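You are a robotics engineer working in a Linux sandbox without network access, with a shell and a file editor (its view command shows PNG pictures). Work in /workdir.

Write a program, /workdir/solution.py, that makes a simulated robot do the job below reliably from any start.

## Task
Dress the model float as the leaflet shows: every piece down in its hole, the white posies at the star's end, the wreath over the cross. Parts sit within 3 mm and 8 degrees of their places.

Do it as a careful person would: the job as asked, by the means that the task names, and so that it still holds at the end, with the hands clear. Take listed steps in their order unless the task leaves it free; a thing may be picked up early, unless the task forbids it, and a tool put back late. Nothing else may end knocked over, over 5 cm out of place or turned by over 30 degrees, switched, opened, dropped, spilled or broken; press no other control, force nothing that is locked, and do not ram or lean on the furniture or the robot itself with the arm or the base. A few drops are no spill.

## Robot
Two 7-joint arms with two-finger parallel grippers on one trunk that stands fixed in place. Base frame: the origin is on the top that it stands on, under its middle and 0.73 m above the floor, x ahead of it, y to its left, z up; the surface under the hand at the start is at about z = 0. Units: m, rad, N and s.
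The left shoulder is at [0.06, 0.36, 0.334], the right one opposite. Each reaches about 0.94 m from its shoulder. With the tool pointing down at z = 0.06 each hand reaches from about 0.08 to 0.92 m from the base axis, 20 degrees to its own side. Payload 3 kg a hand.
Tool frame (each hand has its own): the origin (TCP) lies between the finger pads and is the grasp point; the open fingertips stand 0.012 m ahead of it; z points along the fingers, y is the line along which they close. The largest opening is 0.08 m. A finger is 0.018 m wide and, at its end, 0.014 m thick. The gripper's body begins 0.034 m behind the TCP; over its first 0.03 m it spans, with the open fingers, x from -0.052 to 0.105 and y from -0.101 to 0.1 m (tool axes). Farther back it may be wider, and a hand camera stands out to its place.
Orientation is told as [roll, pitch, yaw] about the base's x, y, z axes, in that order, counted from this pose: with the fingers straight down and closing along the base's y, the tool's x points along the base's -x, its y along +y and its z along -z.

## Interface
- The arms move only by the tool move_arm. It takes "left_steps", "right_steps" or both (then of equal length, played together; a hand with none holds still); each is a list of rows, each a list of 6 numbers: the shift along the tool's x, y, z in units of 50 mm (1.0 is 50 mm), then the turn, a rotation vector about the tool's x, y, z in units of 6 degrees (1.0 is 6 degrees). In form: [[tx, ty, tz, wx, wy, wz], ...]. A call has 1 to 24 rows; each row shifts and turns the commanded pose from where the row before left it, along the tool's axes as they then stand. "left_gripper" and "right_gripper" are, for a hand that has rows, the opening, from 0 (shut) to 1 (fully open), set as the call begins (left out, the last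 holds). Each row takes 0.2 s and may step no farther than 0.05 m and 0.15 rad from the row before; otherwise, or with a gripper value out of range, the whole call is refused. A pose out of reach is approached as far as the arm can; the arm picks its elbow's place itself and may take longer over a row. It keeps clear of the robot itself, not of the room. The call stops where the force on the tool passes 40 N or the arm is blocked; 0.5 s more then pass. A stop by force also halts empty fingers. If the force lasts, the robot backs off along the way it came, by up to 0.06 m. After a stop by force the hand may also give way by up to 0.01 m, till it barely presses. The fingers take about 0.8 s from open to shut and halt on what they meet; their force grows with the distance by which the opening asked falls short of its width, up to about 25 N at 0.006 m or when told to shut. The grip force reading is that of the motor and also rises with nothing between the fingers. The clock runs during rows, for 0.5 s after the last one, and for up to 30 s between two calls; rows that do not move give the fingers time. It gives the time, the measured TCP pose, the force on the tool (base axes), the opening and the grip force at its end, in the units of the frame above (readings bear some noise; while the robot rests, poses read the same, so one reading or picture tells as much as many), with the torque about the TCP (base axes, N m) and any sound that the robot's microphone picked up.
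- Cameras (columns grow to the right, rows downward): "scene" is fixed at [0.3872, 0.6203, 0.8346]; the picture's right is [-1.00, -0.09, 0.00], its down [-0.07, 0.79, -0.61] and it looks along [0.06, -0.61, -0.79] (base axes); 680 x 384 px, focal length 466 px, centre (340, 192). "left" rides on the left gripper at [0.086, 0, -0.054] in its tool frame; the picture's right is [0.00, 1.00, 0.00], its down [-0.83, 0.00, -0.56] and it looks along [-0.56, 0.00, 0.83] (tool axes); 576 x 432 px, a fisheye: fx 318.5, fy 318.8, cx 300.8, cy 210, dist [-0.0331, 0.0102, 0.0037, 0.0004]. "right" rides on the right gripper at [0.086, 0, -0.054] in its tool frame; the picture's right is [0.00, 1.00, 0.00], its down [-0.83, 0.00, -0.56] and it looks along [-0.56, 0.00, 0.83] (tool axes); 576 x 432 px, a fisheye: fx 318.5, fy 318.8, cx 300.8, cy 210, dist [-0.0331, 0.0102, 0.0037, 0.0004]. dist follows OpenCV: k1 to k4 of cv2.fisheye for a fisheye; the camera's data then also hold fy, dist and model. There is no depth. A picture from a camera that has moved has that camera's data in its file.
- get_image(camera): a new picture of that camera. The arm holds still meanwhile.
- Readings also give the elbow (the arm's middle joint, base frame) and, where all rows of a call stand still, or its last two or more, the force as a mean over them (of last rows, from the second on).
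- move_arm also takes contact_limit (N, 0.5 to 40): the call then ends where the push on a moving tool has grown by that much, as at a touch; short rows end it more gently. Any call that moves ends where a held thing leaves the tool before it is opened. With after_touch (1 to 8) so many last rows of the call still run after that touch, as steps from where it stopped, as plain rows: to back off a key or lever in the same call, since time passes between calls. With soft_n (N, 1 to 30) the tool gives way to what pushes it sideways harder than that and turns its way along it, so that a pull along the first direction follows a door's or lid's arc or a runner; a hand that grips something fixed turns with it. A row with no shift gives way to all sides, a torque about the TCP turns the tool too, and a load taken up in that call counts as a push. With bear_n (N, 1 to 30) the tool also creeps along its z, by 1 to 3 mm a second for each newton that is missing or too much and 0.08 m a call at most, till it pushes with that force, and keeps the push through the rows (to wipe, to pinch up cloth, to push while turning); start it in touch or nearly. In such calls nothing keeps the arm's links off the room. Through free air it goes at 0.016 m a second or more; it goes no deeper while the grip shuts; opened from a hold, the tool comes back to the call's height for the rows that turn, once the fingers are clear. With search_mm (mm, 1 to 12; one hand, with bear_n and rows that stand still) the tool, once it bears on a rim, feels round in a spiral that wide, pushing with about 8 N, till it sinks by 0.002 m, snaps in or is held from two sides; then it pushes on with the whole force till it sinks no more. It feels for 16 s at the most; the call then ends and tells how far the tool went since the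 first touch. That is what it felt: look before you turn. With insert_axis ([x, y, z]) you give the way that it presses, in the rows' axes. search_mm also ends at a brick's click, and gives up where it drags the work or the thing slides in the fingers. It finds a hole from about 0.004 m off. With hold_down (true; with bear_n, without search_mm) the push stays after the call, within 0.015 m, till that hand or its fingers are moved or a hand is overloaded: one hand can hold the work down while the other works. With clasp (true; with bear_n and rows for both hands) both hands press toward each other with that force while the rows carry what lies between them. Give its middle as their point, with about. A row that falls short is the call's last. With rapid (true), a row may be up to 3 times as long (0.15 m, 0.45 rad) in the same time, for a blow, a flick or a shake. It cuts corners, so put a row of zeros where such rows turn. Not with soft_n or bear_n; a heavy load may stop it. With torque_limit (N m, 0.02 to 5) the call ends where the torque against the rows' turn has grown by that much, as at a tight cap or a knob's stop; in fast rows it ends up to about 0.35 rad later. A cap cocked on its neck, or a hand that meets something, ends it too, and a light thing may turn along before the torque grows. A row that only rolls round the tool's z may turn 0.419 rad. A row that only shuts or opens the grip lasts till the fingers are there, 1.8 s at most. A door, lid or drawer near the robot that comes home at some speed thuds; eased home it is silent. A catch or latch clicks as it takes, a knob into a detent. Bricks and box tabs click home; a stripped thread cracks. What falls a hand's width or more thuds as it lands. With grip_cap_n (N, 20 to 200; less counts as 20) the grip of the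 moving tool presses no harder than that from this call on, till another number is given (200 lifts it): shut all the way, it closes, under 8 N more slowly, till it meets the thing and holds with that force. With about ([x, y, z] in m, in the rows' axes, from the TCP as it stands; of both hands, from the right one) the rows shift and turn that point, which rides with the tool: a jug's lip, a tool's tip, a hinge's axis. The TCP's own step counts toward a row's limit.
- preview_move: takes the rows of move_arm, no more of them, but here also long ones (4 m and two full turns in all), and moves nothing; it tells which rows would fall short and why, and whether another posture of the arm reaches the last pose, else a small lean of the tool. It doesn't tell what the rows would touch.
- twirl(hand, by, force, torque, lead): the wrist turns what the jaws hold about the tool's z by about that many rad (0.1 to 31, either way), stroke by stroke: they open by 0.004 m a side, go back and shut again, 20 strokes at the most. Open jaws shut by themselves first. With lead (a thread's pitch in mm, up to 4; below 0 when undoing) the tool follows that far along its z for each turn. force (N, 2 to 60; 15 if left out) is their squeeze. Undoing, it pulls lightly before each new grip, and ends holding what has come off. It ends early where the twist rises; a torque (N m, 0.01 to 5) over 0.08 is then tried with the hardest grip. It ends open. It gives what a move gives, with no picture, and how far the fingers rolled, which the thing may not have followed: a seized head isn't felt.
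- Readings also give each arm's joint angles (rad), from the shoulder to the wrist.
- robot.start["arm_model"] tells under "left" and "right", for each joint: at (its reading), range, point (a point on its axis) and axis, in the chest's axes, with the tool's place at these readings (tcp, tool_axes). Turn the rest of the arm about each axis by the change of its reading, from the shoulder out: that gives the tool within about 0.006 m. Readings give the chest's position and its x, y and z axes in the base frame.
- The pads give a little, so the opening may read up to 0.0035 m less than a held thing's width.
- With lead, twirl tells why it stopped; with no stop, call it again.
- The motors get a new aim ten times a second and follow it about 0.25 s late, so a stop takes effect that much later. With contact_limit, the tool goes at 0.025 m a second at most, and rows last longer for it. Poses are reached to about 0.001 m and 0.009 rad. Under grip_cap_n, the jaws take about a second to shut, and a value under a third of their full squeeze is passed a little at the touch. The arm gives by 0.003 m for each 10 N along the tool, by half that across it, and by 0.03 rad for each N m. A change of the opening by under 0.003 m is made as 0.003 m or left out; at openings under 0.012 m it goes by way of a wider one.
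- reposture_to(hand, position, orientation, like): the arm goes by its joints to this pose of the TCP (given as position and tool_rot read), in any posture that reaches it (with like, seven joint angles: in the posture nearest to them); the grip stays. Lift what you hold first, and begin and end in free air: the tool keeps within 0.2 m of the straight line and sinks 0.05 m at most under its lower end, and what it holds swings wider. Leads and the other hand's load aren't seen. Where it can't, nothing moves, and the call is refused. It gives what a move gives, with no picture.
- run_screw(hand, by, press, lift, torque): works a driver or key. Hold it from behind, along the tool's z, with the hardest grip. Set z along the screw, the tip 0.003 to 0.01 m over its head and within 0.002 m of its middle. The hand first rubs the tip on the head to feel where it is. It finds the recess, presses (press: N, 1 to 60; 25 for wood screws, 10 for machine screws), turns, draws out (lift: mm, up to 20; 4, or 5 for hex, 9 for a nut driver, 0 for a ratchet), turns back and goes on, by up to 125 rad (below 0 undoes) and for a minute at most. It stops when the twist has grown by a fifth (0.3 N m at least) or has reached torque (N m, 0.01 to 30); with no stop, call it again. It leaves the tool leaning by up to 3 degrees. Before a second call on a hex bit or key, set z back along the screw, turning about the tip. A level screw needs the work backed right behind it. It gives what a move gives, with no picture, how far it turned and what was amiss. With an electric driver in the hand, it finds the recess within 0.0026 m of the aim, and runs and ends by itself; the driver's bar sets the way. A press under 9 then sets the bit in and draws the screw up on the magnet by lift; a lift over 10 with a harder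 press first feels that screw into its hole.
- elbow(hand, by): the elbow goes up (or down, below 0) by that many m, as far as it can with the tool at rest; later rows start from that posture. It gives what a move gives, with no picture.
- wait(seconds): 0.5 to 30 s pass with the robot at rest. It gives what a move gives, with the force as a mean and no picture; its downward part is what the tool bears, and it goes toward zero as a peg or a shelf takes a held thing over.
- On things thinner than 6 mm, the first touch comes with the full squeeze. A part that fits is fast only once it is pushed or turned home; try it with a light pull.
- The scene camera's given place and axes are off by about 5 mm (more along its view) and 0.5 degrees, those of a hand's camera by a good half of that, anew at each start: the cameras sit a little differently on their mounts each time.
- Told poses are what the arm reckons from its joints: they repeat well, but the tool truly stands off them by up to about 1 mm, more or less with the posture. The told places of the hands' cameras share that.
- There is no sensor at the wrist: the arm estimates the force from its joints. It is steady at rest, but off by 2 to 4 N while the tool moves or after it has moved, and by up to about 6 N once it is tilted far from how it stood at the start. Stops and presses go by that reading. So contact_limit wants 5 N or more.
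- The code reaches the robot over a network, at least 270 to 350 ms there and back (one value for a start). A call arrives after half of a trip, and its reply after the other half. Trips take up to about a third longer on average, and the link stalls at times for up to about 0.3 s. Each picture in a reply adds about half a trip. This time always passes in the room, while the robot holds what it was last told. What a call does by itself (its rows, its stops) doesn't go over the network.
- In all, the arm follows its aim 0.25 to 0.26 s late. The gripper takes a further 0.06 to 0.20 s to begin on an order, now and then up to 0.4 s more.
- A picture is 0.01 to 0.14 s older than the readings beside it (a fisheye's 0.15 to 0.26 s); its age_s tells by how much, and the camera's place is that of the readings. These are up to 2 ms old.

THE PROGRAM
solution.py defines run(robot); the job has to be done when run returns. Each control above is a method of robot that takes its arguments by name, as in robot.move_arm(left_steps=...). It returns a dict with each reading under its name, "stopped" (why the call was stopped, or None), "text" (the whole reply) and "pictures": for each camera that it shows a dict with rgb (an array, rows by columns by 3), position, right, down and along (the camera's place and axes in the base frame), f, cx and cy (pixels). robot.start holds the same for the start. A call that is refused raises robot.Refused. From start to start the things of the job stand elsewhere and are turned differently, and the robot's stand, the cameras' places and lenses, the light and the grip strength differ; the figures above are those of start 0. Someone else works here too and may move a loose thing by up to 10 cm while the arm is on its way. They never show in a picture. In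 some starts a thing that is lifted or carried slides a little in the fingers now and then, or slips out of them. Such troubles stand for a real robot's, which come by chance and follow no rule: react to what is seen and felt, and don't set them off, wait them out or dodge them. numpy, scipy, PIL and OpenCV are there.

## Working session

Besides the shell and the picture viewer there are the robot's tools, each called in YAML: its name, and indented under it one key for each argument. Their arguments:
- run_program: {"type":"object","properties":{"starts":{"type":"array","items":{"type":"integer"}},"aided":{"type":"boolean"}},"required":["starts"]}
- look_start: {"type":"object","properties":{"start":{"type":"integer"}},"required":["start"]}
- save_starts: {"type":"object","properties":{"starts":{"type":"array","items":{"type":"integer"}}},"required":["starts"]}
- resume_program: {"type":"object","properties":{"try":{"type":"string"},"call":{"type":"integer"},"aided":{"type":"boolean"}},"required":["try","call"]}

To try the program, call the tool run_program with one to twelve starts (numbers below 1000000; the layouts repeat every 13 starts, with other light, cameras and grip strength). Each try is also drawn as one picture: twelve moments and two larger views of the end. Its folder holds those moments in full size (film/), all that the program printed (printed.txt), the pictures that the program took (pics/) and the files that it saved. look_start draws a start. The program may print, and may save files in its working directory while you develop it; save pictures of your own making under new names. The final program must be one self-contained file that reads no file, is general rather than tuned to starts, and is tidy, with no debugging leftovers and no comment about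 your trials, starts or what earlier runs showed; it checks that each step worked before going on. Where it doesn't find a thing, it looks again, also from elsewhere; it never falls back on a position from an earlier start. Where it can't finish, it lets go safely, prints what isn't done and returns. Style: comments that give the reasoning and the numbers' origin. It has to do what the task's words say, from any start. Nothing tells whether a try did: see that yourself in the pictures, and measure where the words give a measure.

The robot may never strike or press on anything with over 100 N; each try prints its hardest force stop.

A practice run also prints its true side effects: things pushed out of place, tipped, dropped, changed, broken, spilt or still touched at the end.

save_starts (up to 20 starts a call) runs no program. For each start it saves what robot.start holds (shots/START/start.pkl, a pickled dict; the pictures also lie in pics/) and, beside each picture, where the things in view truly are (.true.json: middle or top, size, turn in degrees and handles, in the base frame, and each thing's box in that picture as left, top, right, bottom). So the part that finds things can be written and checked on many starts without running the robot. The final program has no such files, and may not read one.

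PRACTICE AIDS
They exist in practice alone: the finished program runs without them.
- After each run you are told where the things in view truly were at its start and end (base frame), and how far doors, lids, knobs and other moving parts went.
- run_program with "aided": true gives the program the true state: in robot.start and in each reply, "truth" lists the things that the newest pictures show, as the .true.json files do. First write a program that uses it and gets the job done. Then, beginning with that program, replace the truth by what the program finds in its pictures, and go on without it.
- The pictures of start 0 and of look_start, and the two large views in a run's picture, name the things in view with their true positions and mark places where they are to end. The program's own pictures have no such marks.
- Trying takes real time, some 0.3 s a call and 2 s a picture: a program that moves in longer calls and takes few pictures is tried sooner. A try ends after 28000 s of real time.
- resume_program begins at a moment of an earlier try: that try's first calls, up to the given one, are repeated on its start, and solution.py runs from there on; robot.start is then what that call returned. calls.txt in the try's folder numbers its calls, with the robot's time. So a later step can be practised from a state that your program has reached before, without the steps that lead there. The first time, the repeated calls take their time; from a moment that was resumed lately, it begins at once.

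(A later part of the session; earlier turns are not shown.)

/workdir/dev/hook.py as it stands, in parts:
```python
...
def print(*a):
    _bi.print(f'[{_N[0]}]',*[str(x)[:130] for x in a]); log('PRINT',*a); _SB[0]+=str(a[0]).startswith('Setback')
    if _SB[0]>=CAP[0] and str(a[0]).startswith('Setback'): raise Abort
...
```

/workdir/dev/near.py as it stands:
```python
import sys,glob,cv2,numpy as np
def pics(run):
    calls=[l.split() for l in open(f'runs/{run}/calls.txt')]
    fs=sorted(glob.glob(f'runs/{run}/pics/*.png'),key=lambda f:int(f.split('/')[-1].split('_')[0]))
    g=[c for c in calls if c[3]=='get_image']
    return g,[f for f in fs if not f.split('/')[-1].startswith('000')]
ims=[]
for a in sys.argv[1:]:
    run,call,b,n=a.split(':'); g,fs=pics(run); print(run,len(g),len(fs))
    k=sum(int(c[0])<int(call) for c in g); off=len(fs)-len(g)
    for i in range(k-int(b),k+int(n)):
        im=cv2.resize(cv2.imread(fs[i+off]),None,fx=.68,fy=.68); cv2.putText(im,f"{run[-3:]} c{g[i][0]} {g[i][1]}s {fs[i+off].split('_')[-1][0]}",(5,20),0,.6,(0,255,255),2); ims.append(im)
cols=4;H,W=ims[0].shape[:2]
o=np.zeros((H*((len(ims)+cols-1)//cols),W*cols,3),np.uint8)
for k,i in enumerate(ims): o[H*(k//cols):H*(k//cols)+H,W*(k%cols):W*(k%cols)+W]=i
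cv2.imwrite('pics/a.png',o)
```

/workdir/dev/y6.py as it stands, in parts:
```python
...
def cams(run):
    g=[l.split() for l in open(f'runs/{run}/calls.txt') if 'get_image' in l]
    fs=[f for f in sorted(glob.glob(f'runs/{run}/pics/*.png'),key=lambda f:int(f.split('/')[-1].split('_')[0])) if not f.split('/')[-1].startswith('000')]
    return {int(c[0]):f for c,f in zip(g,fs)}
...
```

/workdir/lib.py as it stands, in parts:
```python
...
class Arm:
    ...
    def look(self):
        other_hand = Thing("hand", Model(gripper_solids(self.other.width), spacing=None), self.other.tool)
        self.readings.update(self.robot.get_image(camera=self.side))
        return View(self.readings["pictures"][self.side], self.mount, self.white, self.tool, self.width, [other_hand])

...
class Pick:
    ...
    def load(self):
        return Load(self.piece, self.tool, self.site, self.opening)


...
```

View /workdir/pics/a.png

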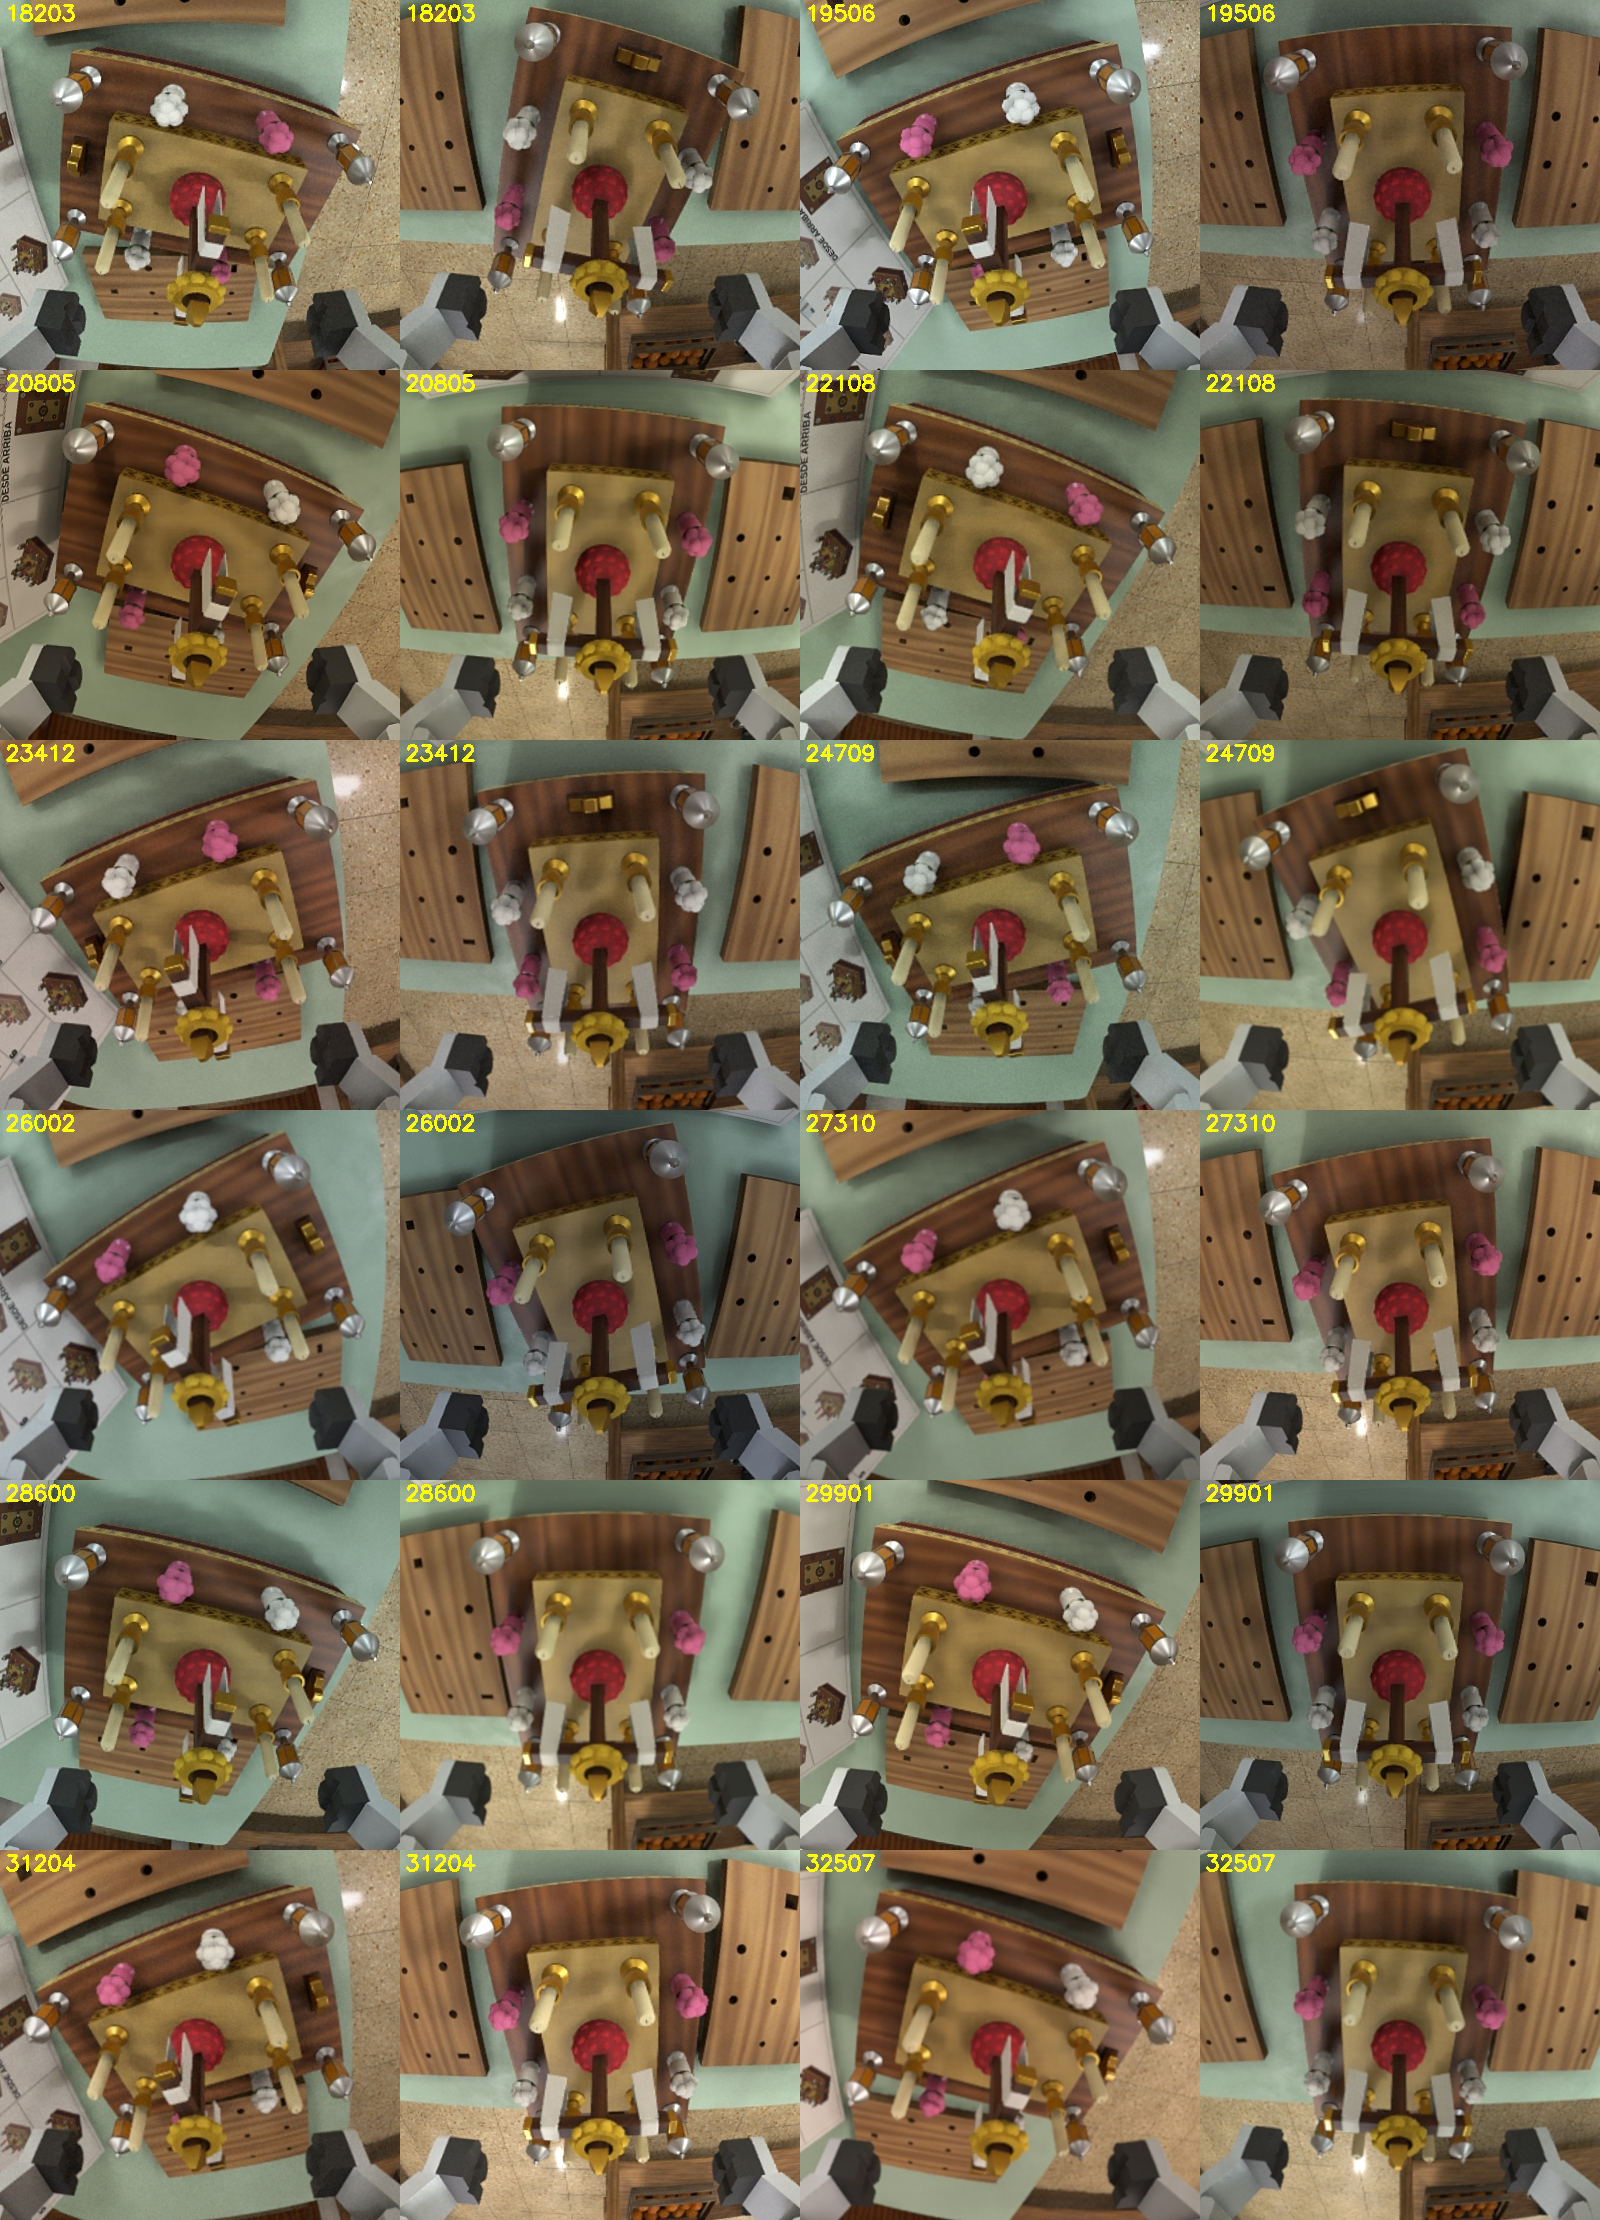

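```bash
cd /workdir && export OMP_NUM_THREADS=1 OPENBLAS_NUM_THREADS=1 && python - <<'E'
s=open('dev/meas038.py').read()
a=s.index("D='''")+5; b=s.index("'''",a)
D='''18203 451 31 -60|w 453 -63|p 532 -18|k 341 -31 120|c 372 26|c 406 -34|t 372 25|l 299 40|l 382 -104|t 406 -34|x 450 31 120|r 450 30|p 450 126|w 370 80|t 531 38|c 497 97
19506 429 18 138|w 521 -4|p 336 39|k 514 113 138|c 503 49|c 452 94|t 503 49|l 576 57|l 453 168|t 452 95|x 429 18 138|r 430 18|p 460 -72|w 398 107|t 356 -13|c 356 -13
20805 384 -36 130|w 366 57|p 295 -2|k 481 45 130|c 418 36|c 461 -15|t 461 -16|l 535 -17|l 427 110|t 418 36|x 383 -36 131|r 384 -37|p 403 -130|w 473 -70|t 308 -57|c 351 -108
22108 422 -3 -50|w 439 -96|p 510 -38|k 323 -84 -51|c 345 -23|c 388 -75|t 388 -75|l 271 -21|l 376 -149|t 345 -23|x 421 -4 130|r 422 -4|p 404 89|w 333 31|t 498 16|c 455 69
23412 455 10 -41|w 488 -79|p 548 -9|k 372 -85 139|c 434 -67|c 382 -22|t 383 -22|l 310 -32|l 434 -140|t 435 -67|x 456 9 139|r 457 10|p 422 99|w 362 29|t 529 42|c 528 42
24709 417 -4 -28|w 323 -6|p 366 75|k 358 -116 152|c 354 -52|c 422 75|t 354 -52|l 285 -78|l 431 -155|t 414 -84|x 418 -4 151|r 417 -2|p 513 -4|w 469 -84|t 480 43|c 413 -84
26002 399 -36 150|w 351 45|p 304 -33|k 463 74 -30|c 465 10|c 406 44|t 465 9|l 535 32|l 392 116|t 406 44|x 399 -36 150|r 398 -36|p 448 -118|w 494 -38|t 334 -81|c 393 -115
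27310 433 10 143|w 394 96|p 339 23|k 508 112 -36|c 448 89|c 503 47|t 503 47|l 575 62|l 423 -141|t 363 -27|x 433 10 144|r 433 10|p 472 -76|w 527 -2|t 417 -68|c 417 -67
28600 446 -24 136|w 419 67|p 355 2|k 535 67 135|c 472 52|c 521 4|t 521 4|l 595 9|l 475 125|t 472 51|x 446 -25 136|r 446 -25|p 473 -115|w 538 -49|t 371 -52|c 420 -99
29901 406 -6 135|w 380 85|p 315 21|k 497 84 133|c 331 -32|c 481 21|t 433 69|l 554 24|l 438 142|t 481 21|x 406 -6 134|r 407 -6|p 432 -97|w 498 -33|t 378 -80|c 433 69
31204 434 13 140|w 401 102|p 341 32|k 516 110 140|c 506 46|c 454 90|t 506 46|l 579 56|l 288 -30|t 454 89|x 433 13 140|r 434 13|p 467 -75|w 527 -6|t 361 -20|c 361 -19
32507 420 43 132|w 399 135|p 441 -50|k 515 127 132|c 496 66|c 450 115|t 496 66|l 570 65|l 460 189|t 450 115|x 420 44 132|r 420 44|p 330 73|w 509 11|t 389 -31|c 389 -31'''
open('dev/meas039.py','w').write(s[:a]+D+s[b:])
E
python -m dev.meas039; for s in 19506 24709 28600 32507; do echo $s $(grep wait runs/039_start$s/calls.txt | tr '\n' ';'); done
```

```text
18203 worst 1.6 mm (candlestick) turn 0.0
19506 worst 1.0 mm (wreath) turn 0.0
20805 worst 1.3 mm (taper) turn 1.0
22108 worst 2.2 mm (lantern) turn 1.0
23412 worst 2.0 mm (wreath) turn 0.0
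24709 worst 2.0 mm (wreath) turn 1.0
26002 worst 1.5 mm (lantern) turn 0.0
27310 worst 1.6 mm (candlestick) turn 1.0
28600 worst 1.6 mm (pink posy) turn 1.0
29901 worst 1.5 mm (taper) turn 2.0
31204 worst 1.5 mm (candlestick) turn 0.0
32507 worst 1.6 mm (taper) turn 0.0
19506 277 477.4 s wait;
24709 137 251.2 s wait;
28600 83 155.4 s wait;345 546.8 s wait;
32507 668 1016.4 s wait;
```

View /workdir/runs/039_start24709/film.png

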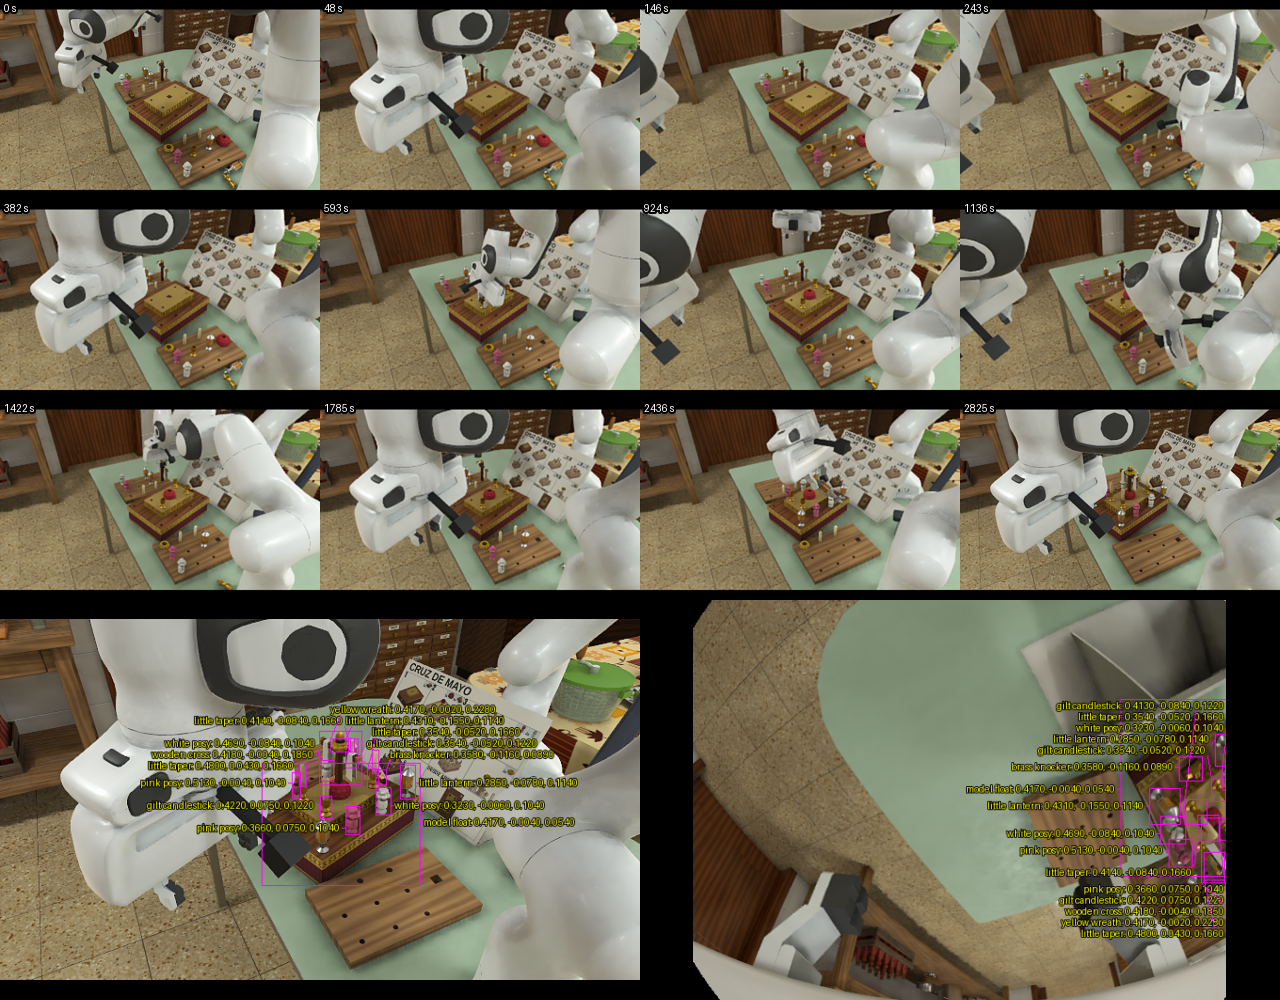

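```bash
cd /workdir && cat > dev/strip.py <<'E'
# contact sheet of near views (camera lower than zmax) between two times: RUN t0 t1 [zmax] [every]
import sys,glob,cv2,json,numpy as np
run,t0,t1=sys.argv[1],float(sys.argv[2]),float(sys.argv[3]); zmax=float(sys.argv[4]) if len(sys.argv)>4 else .3; ev=int(sys.argv[5]) if len(sys.argv)>5 else 1
g=[l.split() for l in open(f'runs/{run}/calls.txt') if 'get_image' in l]
fs=[f for f in sorted(glob.glob(f'runs/{run}/pics/*.png'),key=lambda f:int(f.split('/')[-1].split('_')[0])) if not f.split('/')[-1].startswith('000')]
ims=[]
for c,f in zip(g,fs):
    j=json.load(open(f[:-4]+'.json'))
    if t0<=float(c[1])<=t1 and j['position'][2]<zmax:
        im=cv2.resize(cv2.imread(f),None,fx=.5,fy=.5); cv2.putText(im,f"c{c[0]} {c[1]}s {f.split('_')[-1][0]}",(5,15),0,.5,(0,255,255),2); ims.append(im)
ims=ims[::ev]; print(len(ims))
cols=6;H,W=ims[0].shape[:2]
o=np.zeros((H*((len(ims)+cols-1)//cols),W*cols,3),np.uint8)
for k,i in enumerate(ims): o[H*(k//cols):H*(k//cols)+H,W*(k%cols):W*(k%cols)+W]=i
cv2.imwrite('pics/a.png',o)
E
python dev/strip.py 039_start24709 225 600 0.3
```

```text
50
```

View /workdir/pics/a.png

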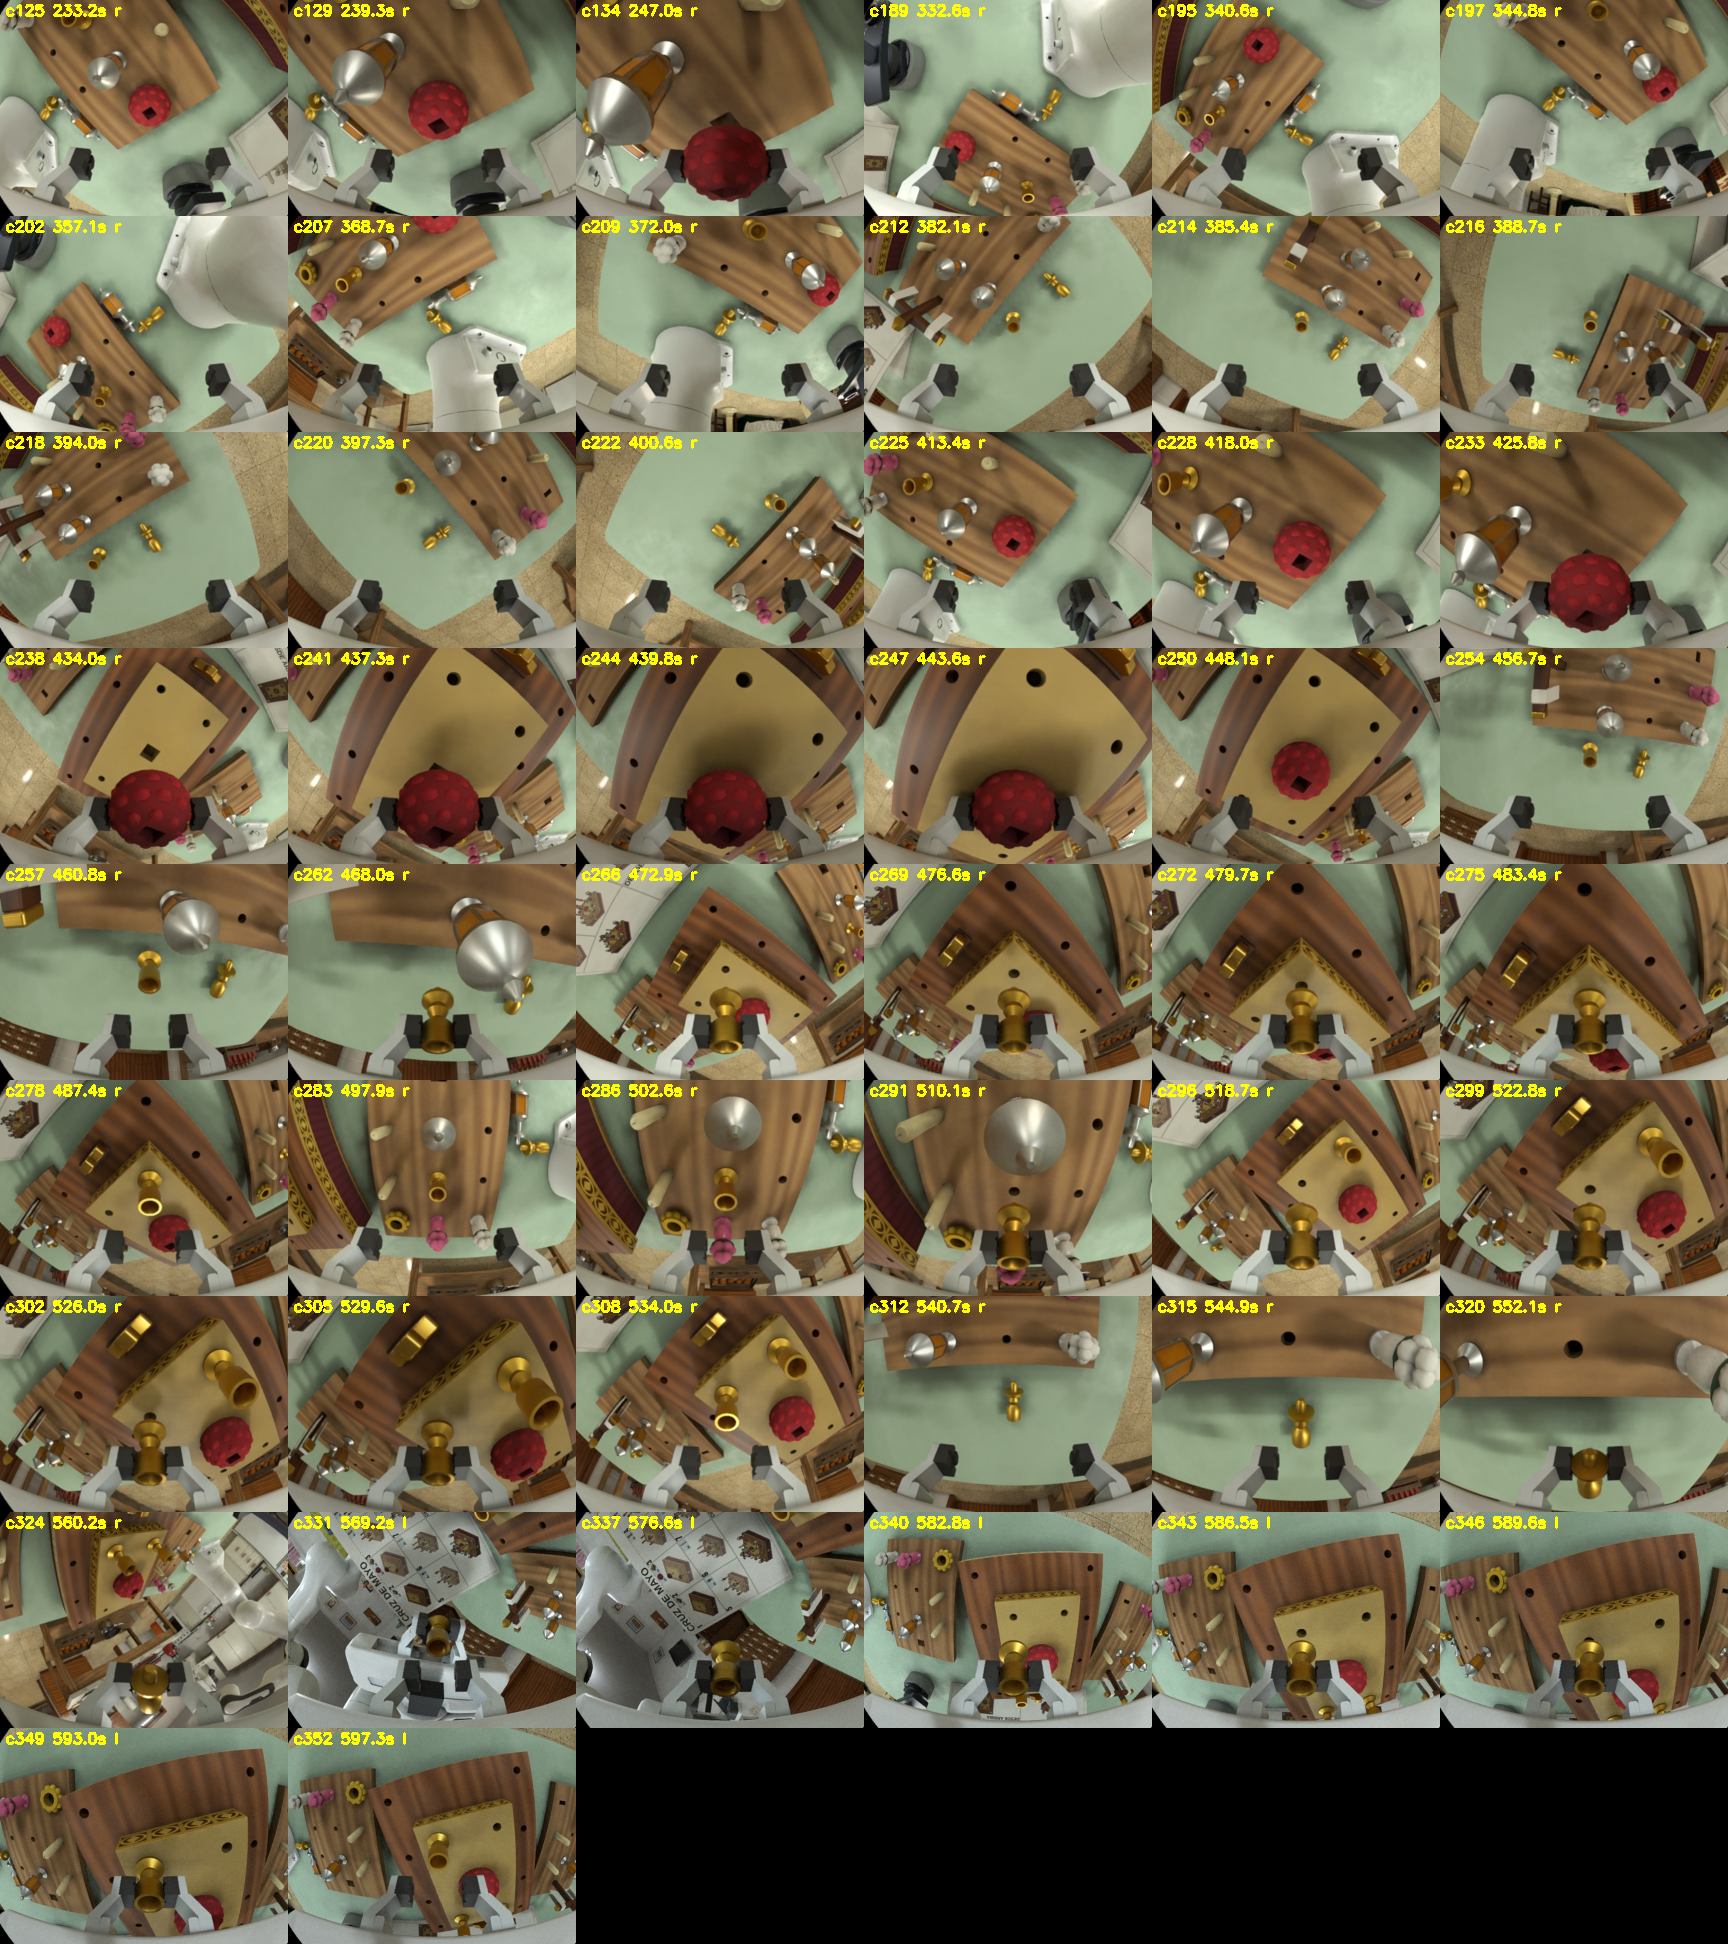

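```bash
cd /workdir && python dev/strip.py 039_start24709 600 1900 0.215
```

```text
38
```

View /workdir/pics/a.png

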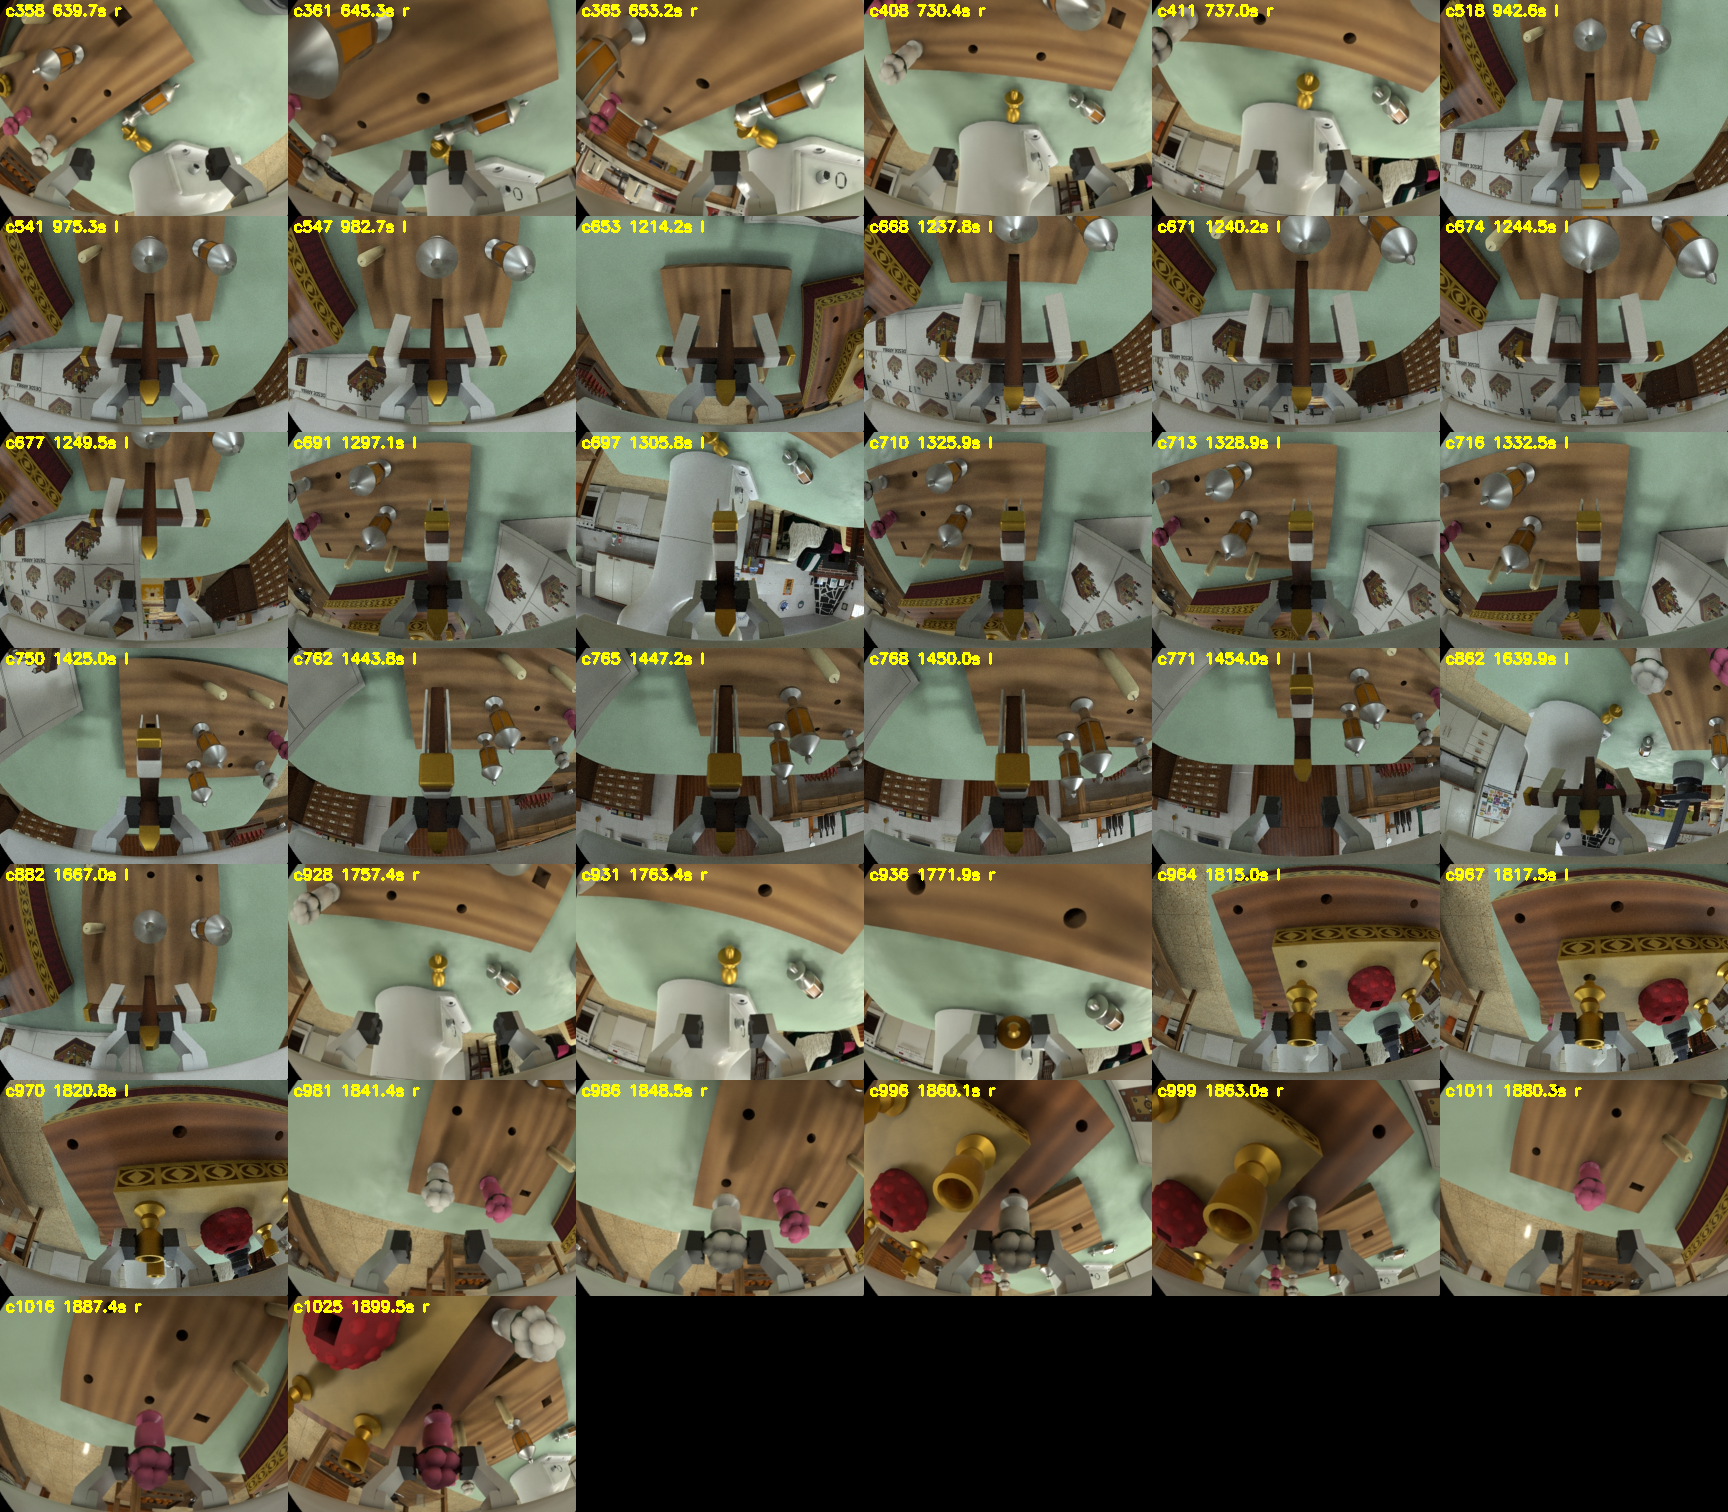

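```bash
cd /workdir && python dev/near.py 039_start19506:277:2:2 039_start28600:83:2:2 039_start28600:345:2:2 039_start32507:668:2:2 && cp pics/a.png pics/b.png && python dev/strip.py 039_start19506 470 760 0.3
```

```text
039_start19506 256 256
039_start28600 251 251
039_start28600 251 251
039_start32507 231 231
39
```

View /workdir/pics/b.png

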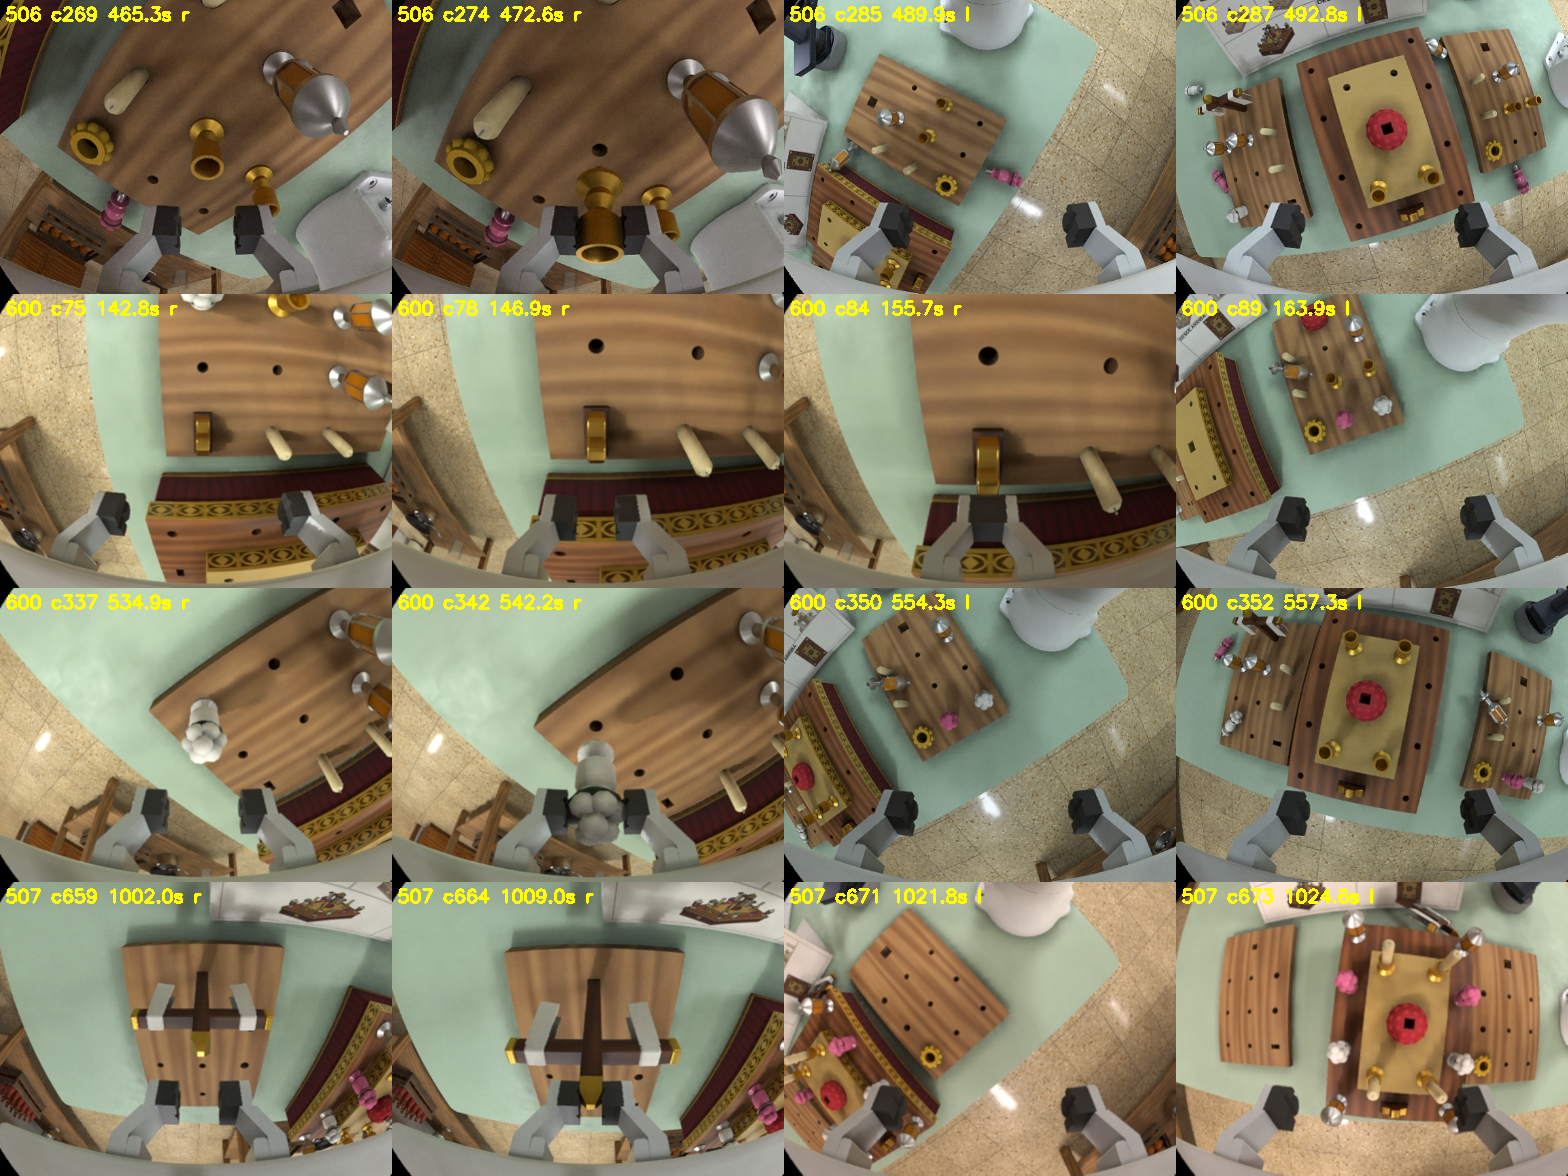

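View /workdir/pics/a.png

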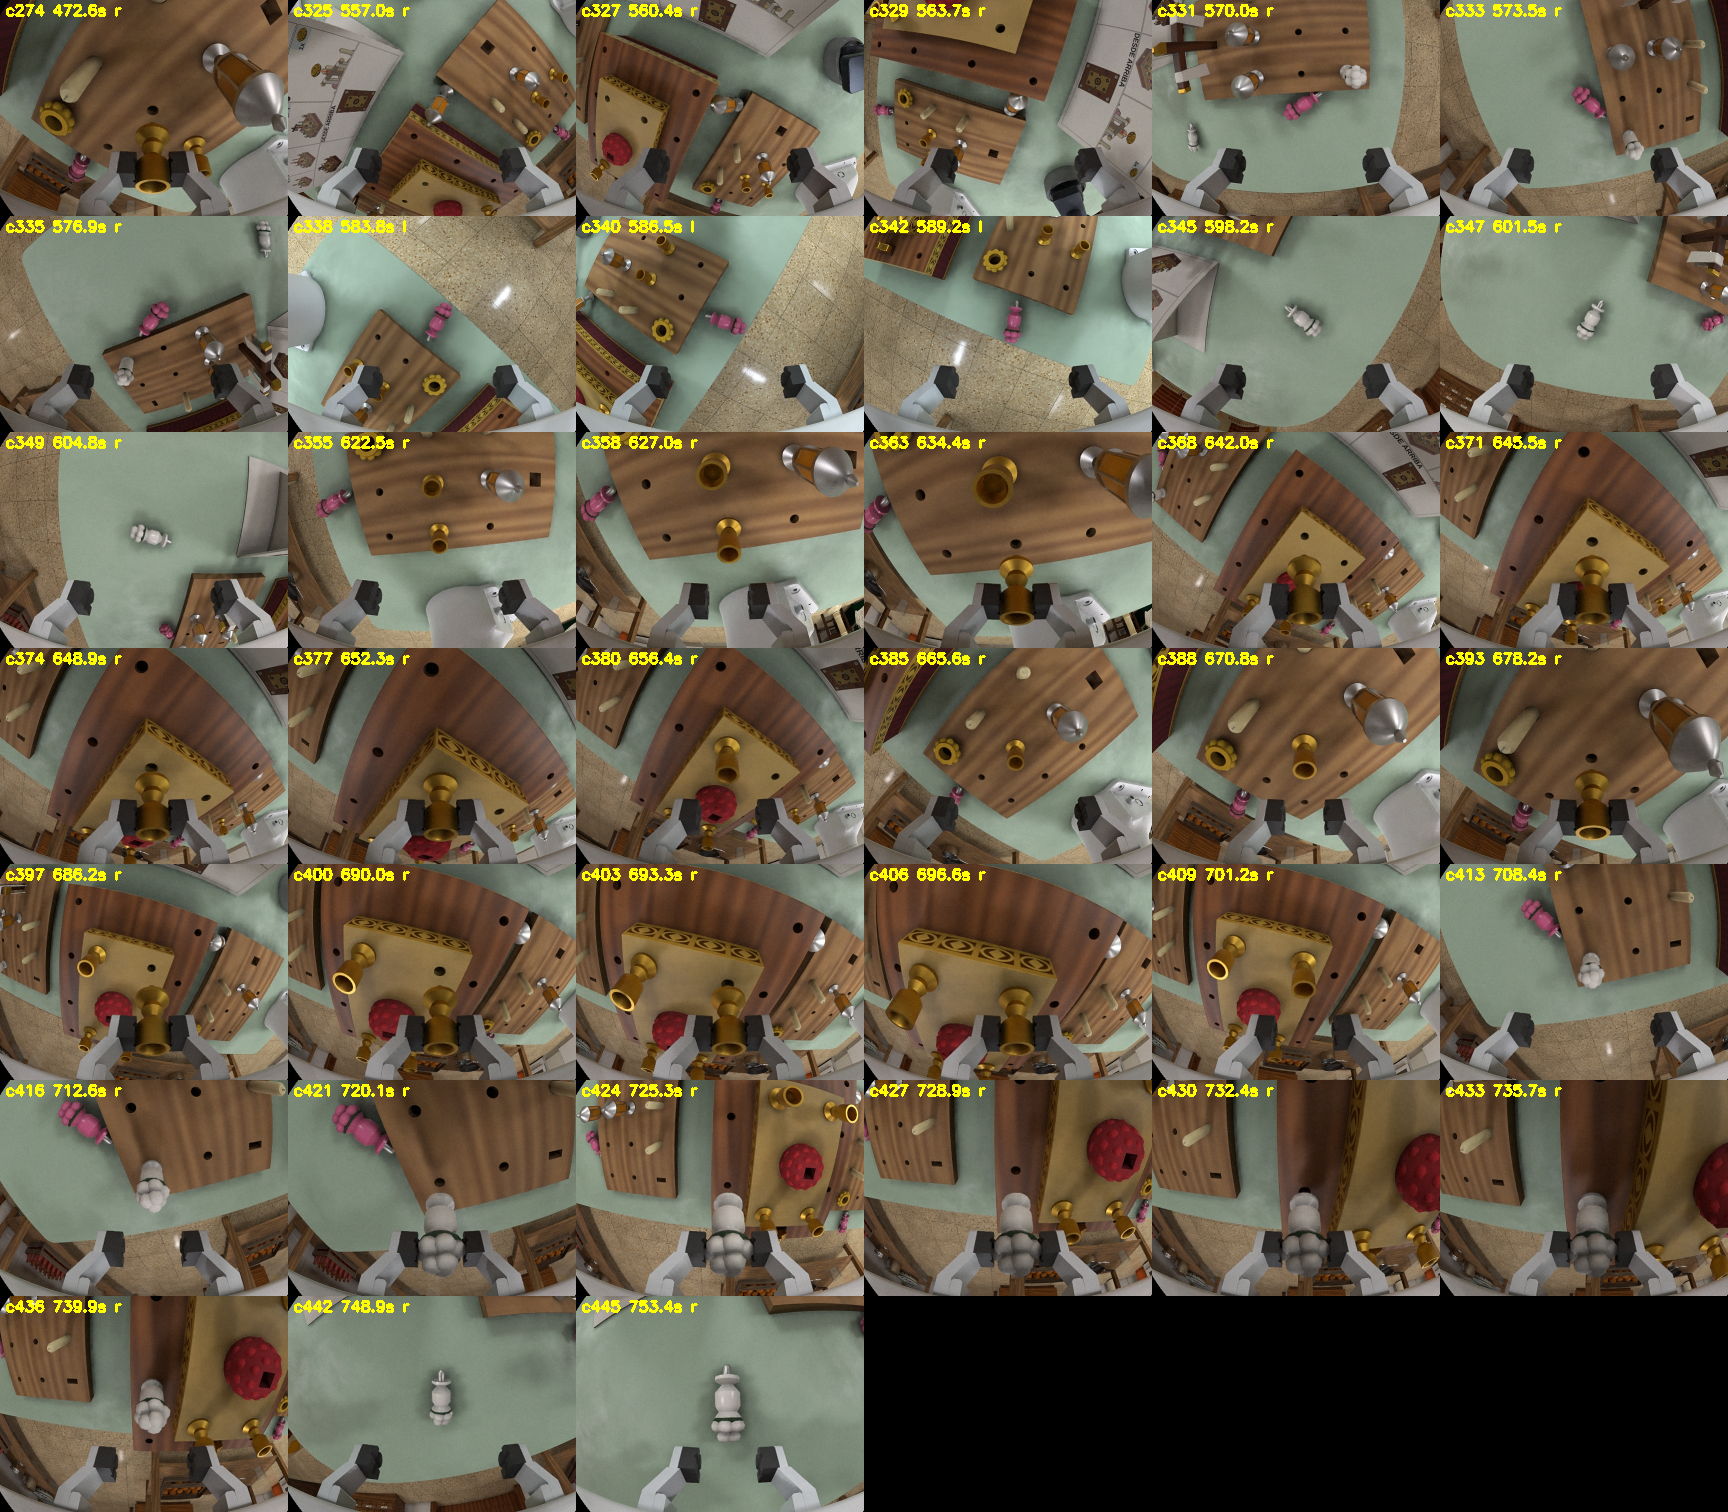

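```bash
cd /workdir && python dev/strip.py 039_start19506 1270 1450 0.33 && cp pics/a.png pics/b1.png && python dev/strip.py 039_start22108 200 470 0.2 && cp pics/a.png pics/b2.png && python dev/strip.py 039_start32507 1015 1300 0.3 2 && cp pics/a.png pics/b3.png && python - <<'E'
import cv2,numpy as np
cv2.imwrite('pics/b.png',np.vstack([cv2.imread(f'pics/b{k}.png') for k in (1,2,3)]))
E
python dev/strip.py 039_start24709 2000 2620 0.2
```

```text
12
5
11
28
```

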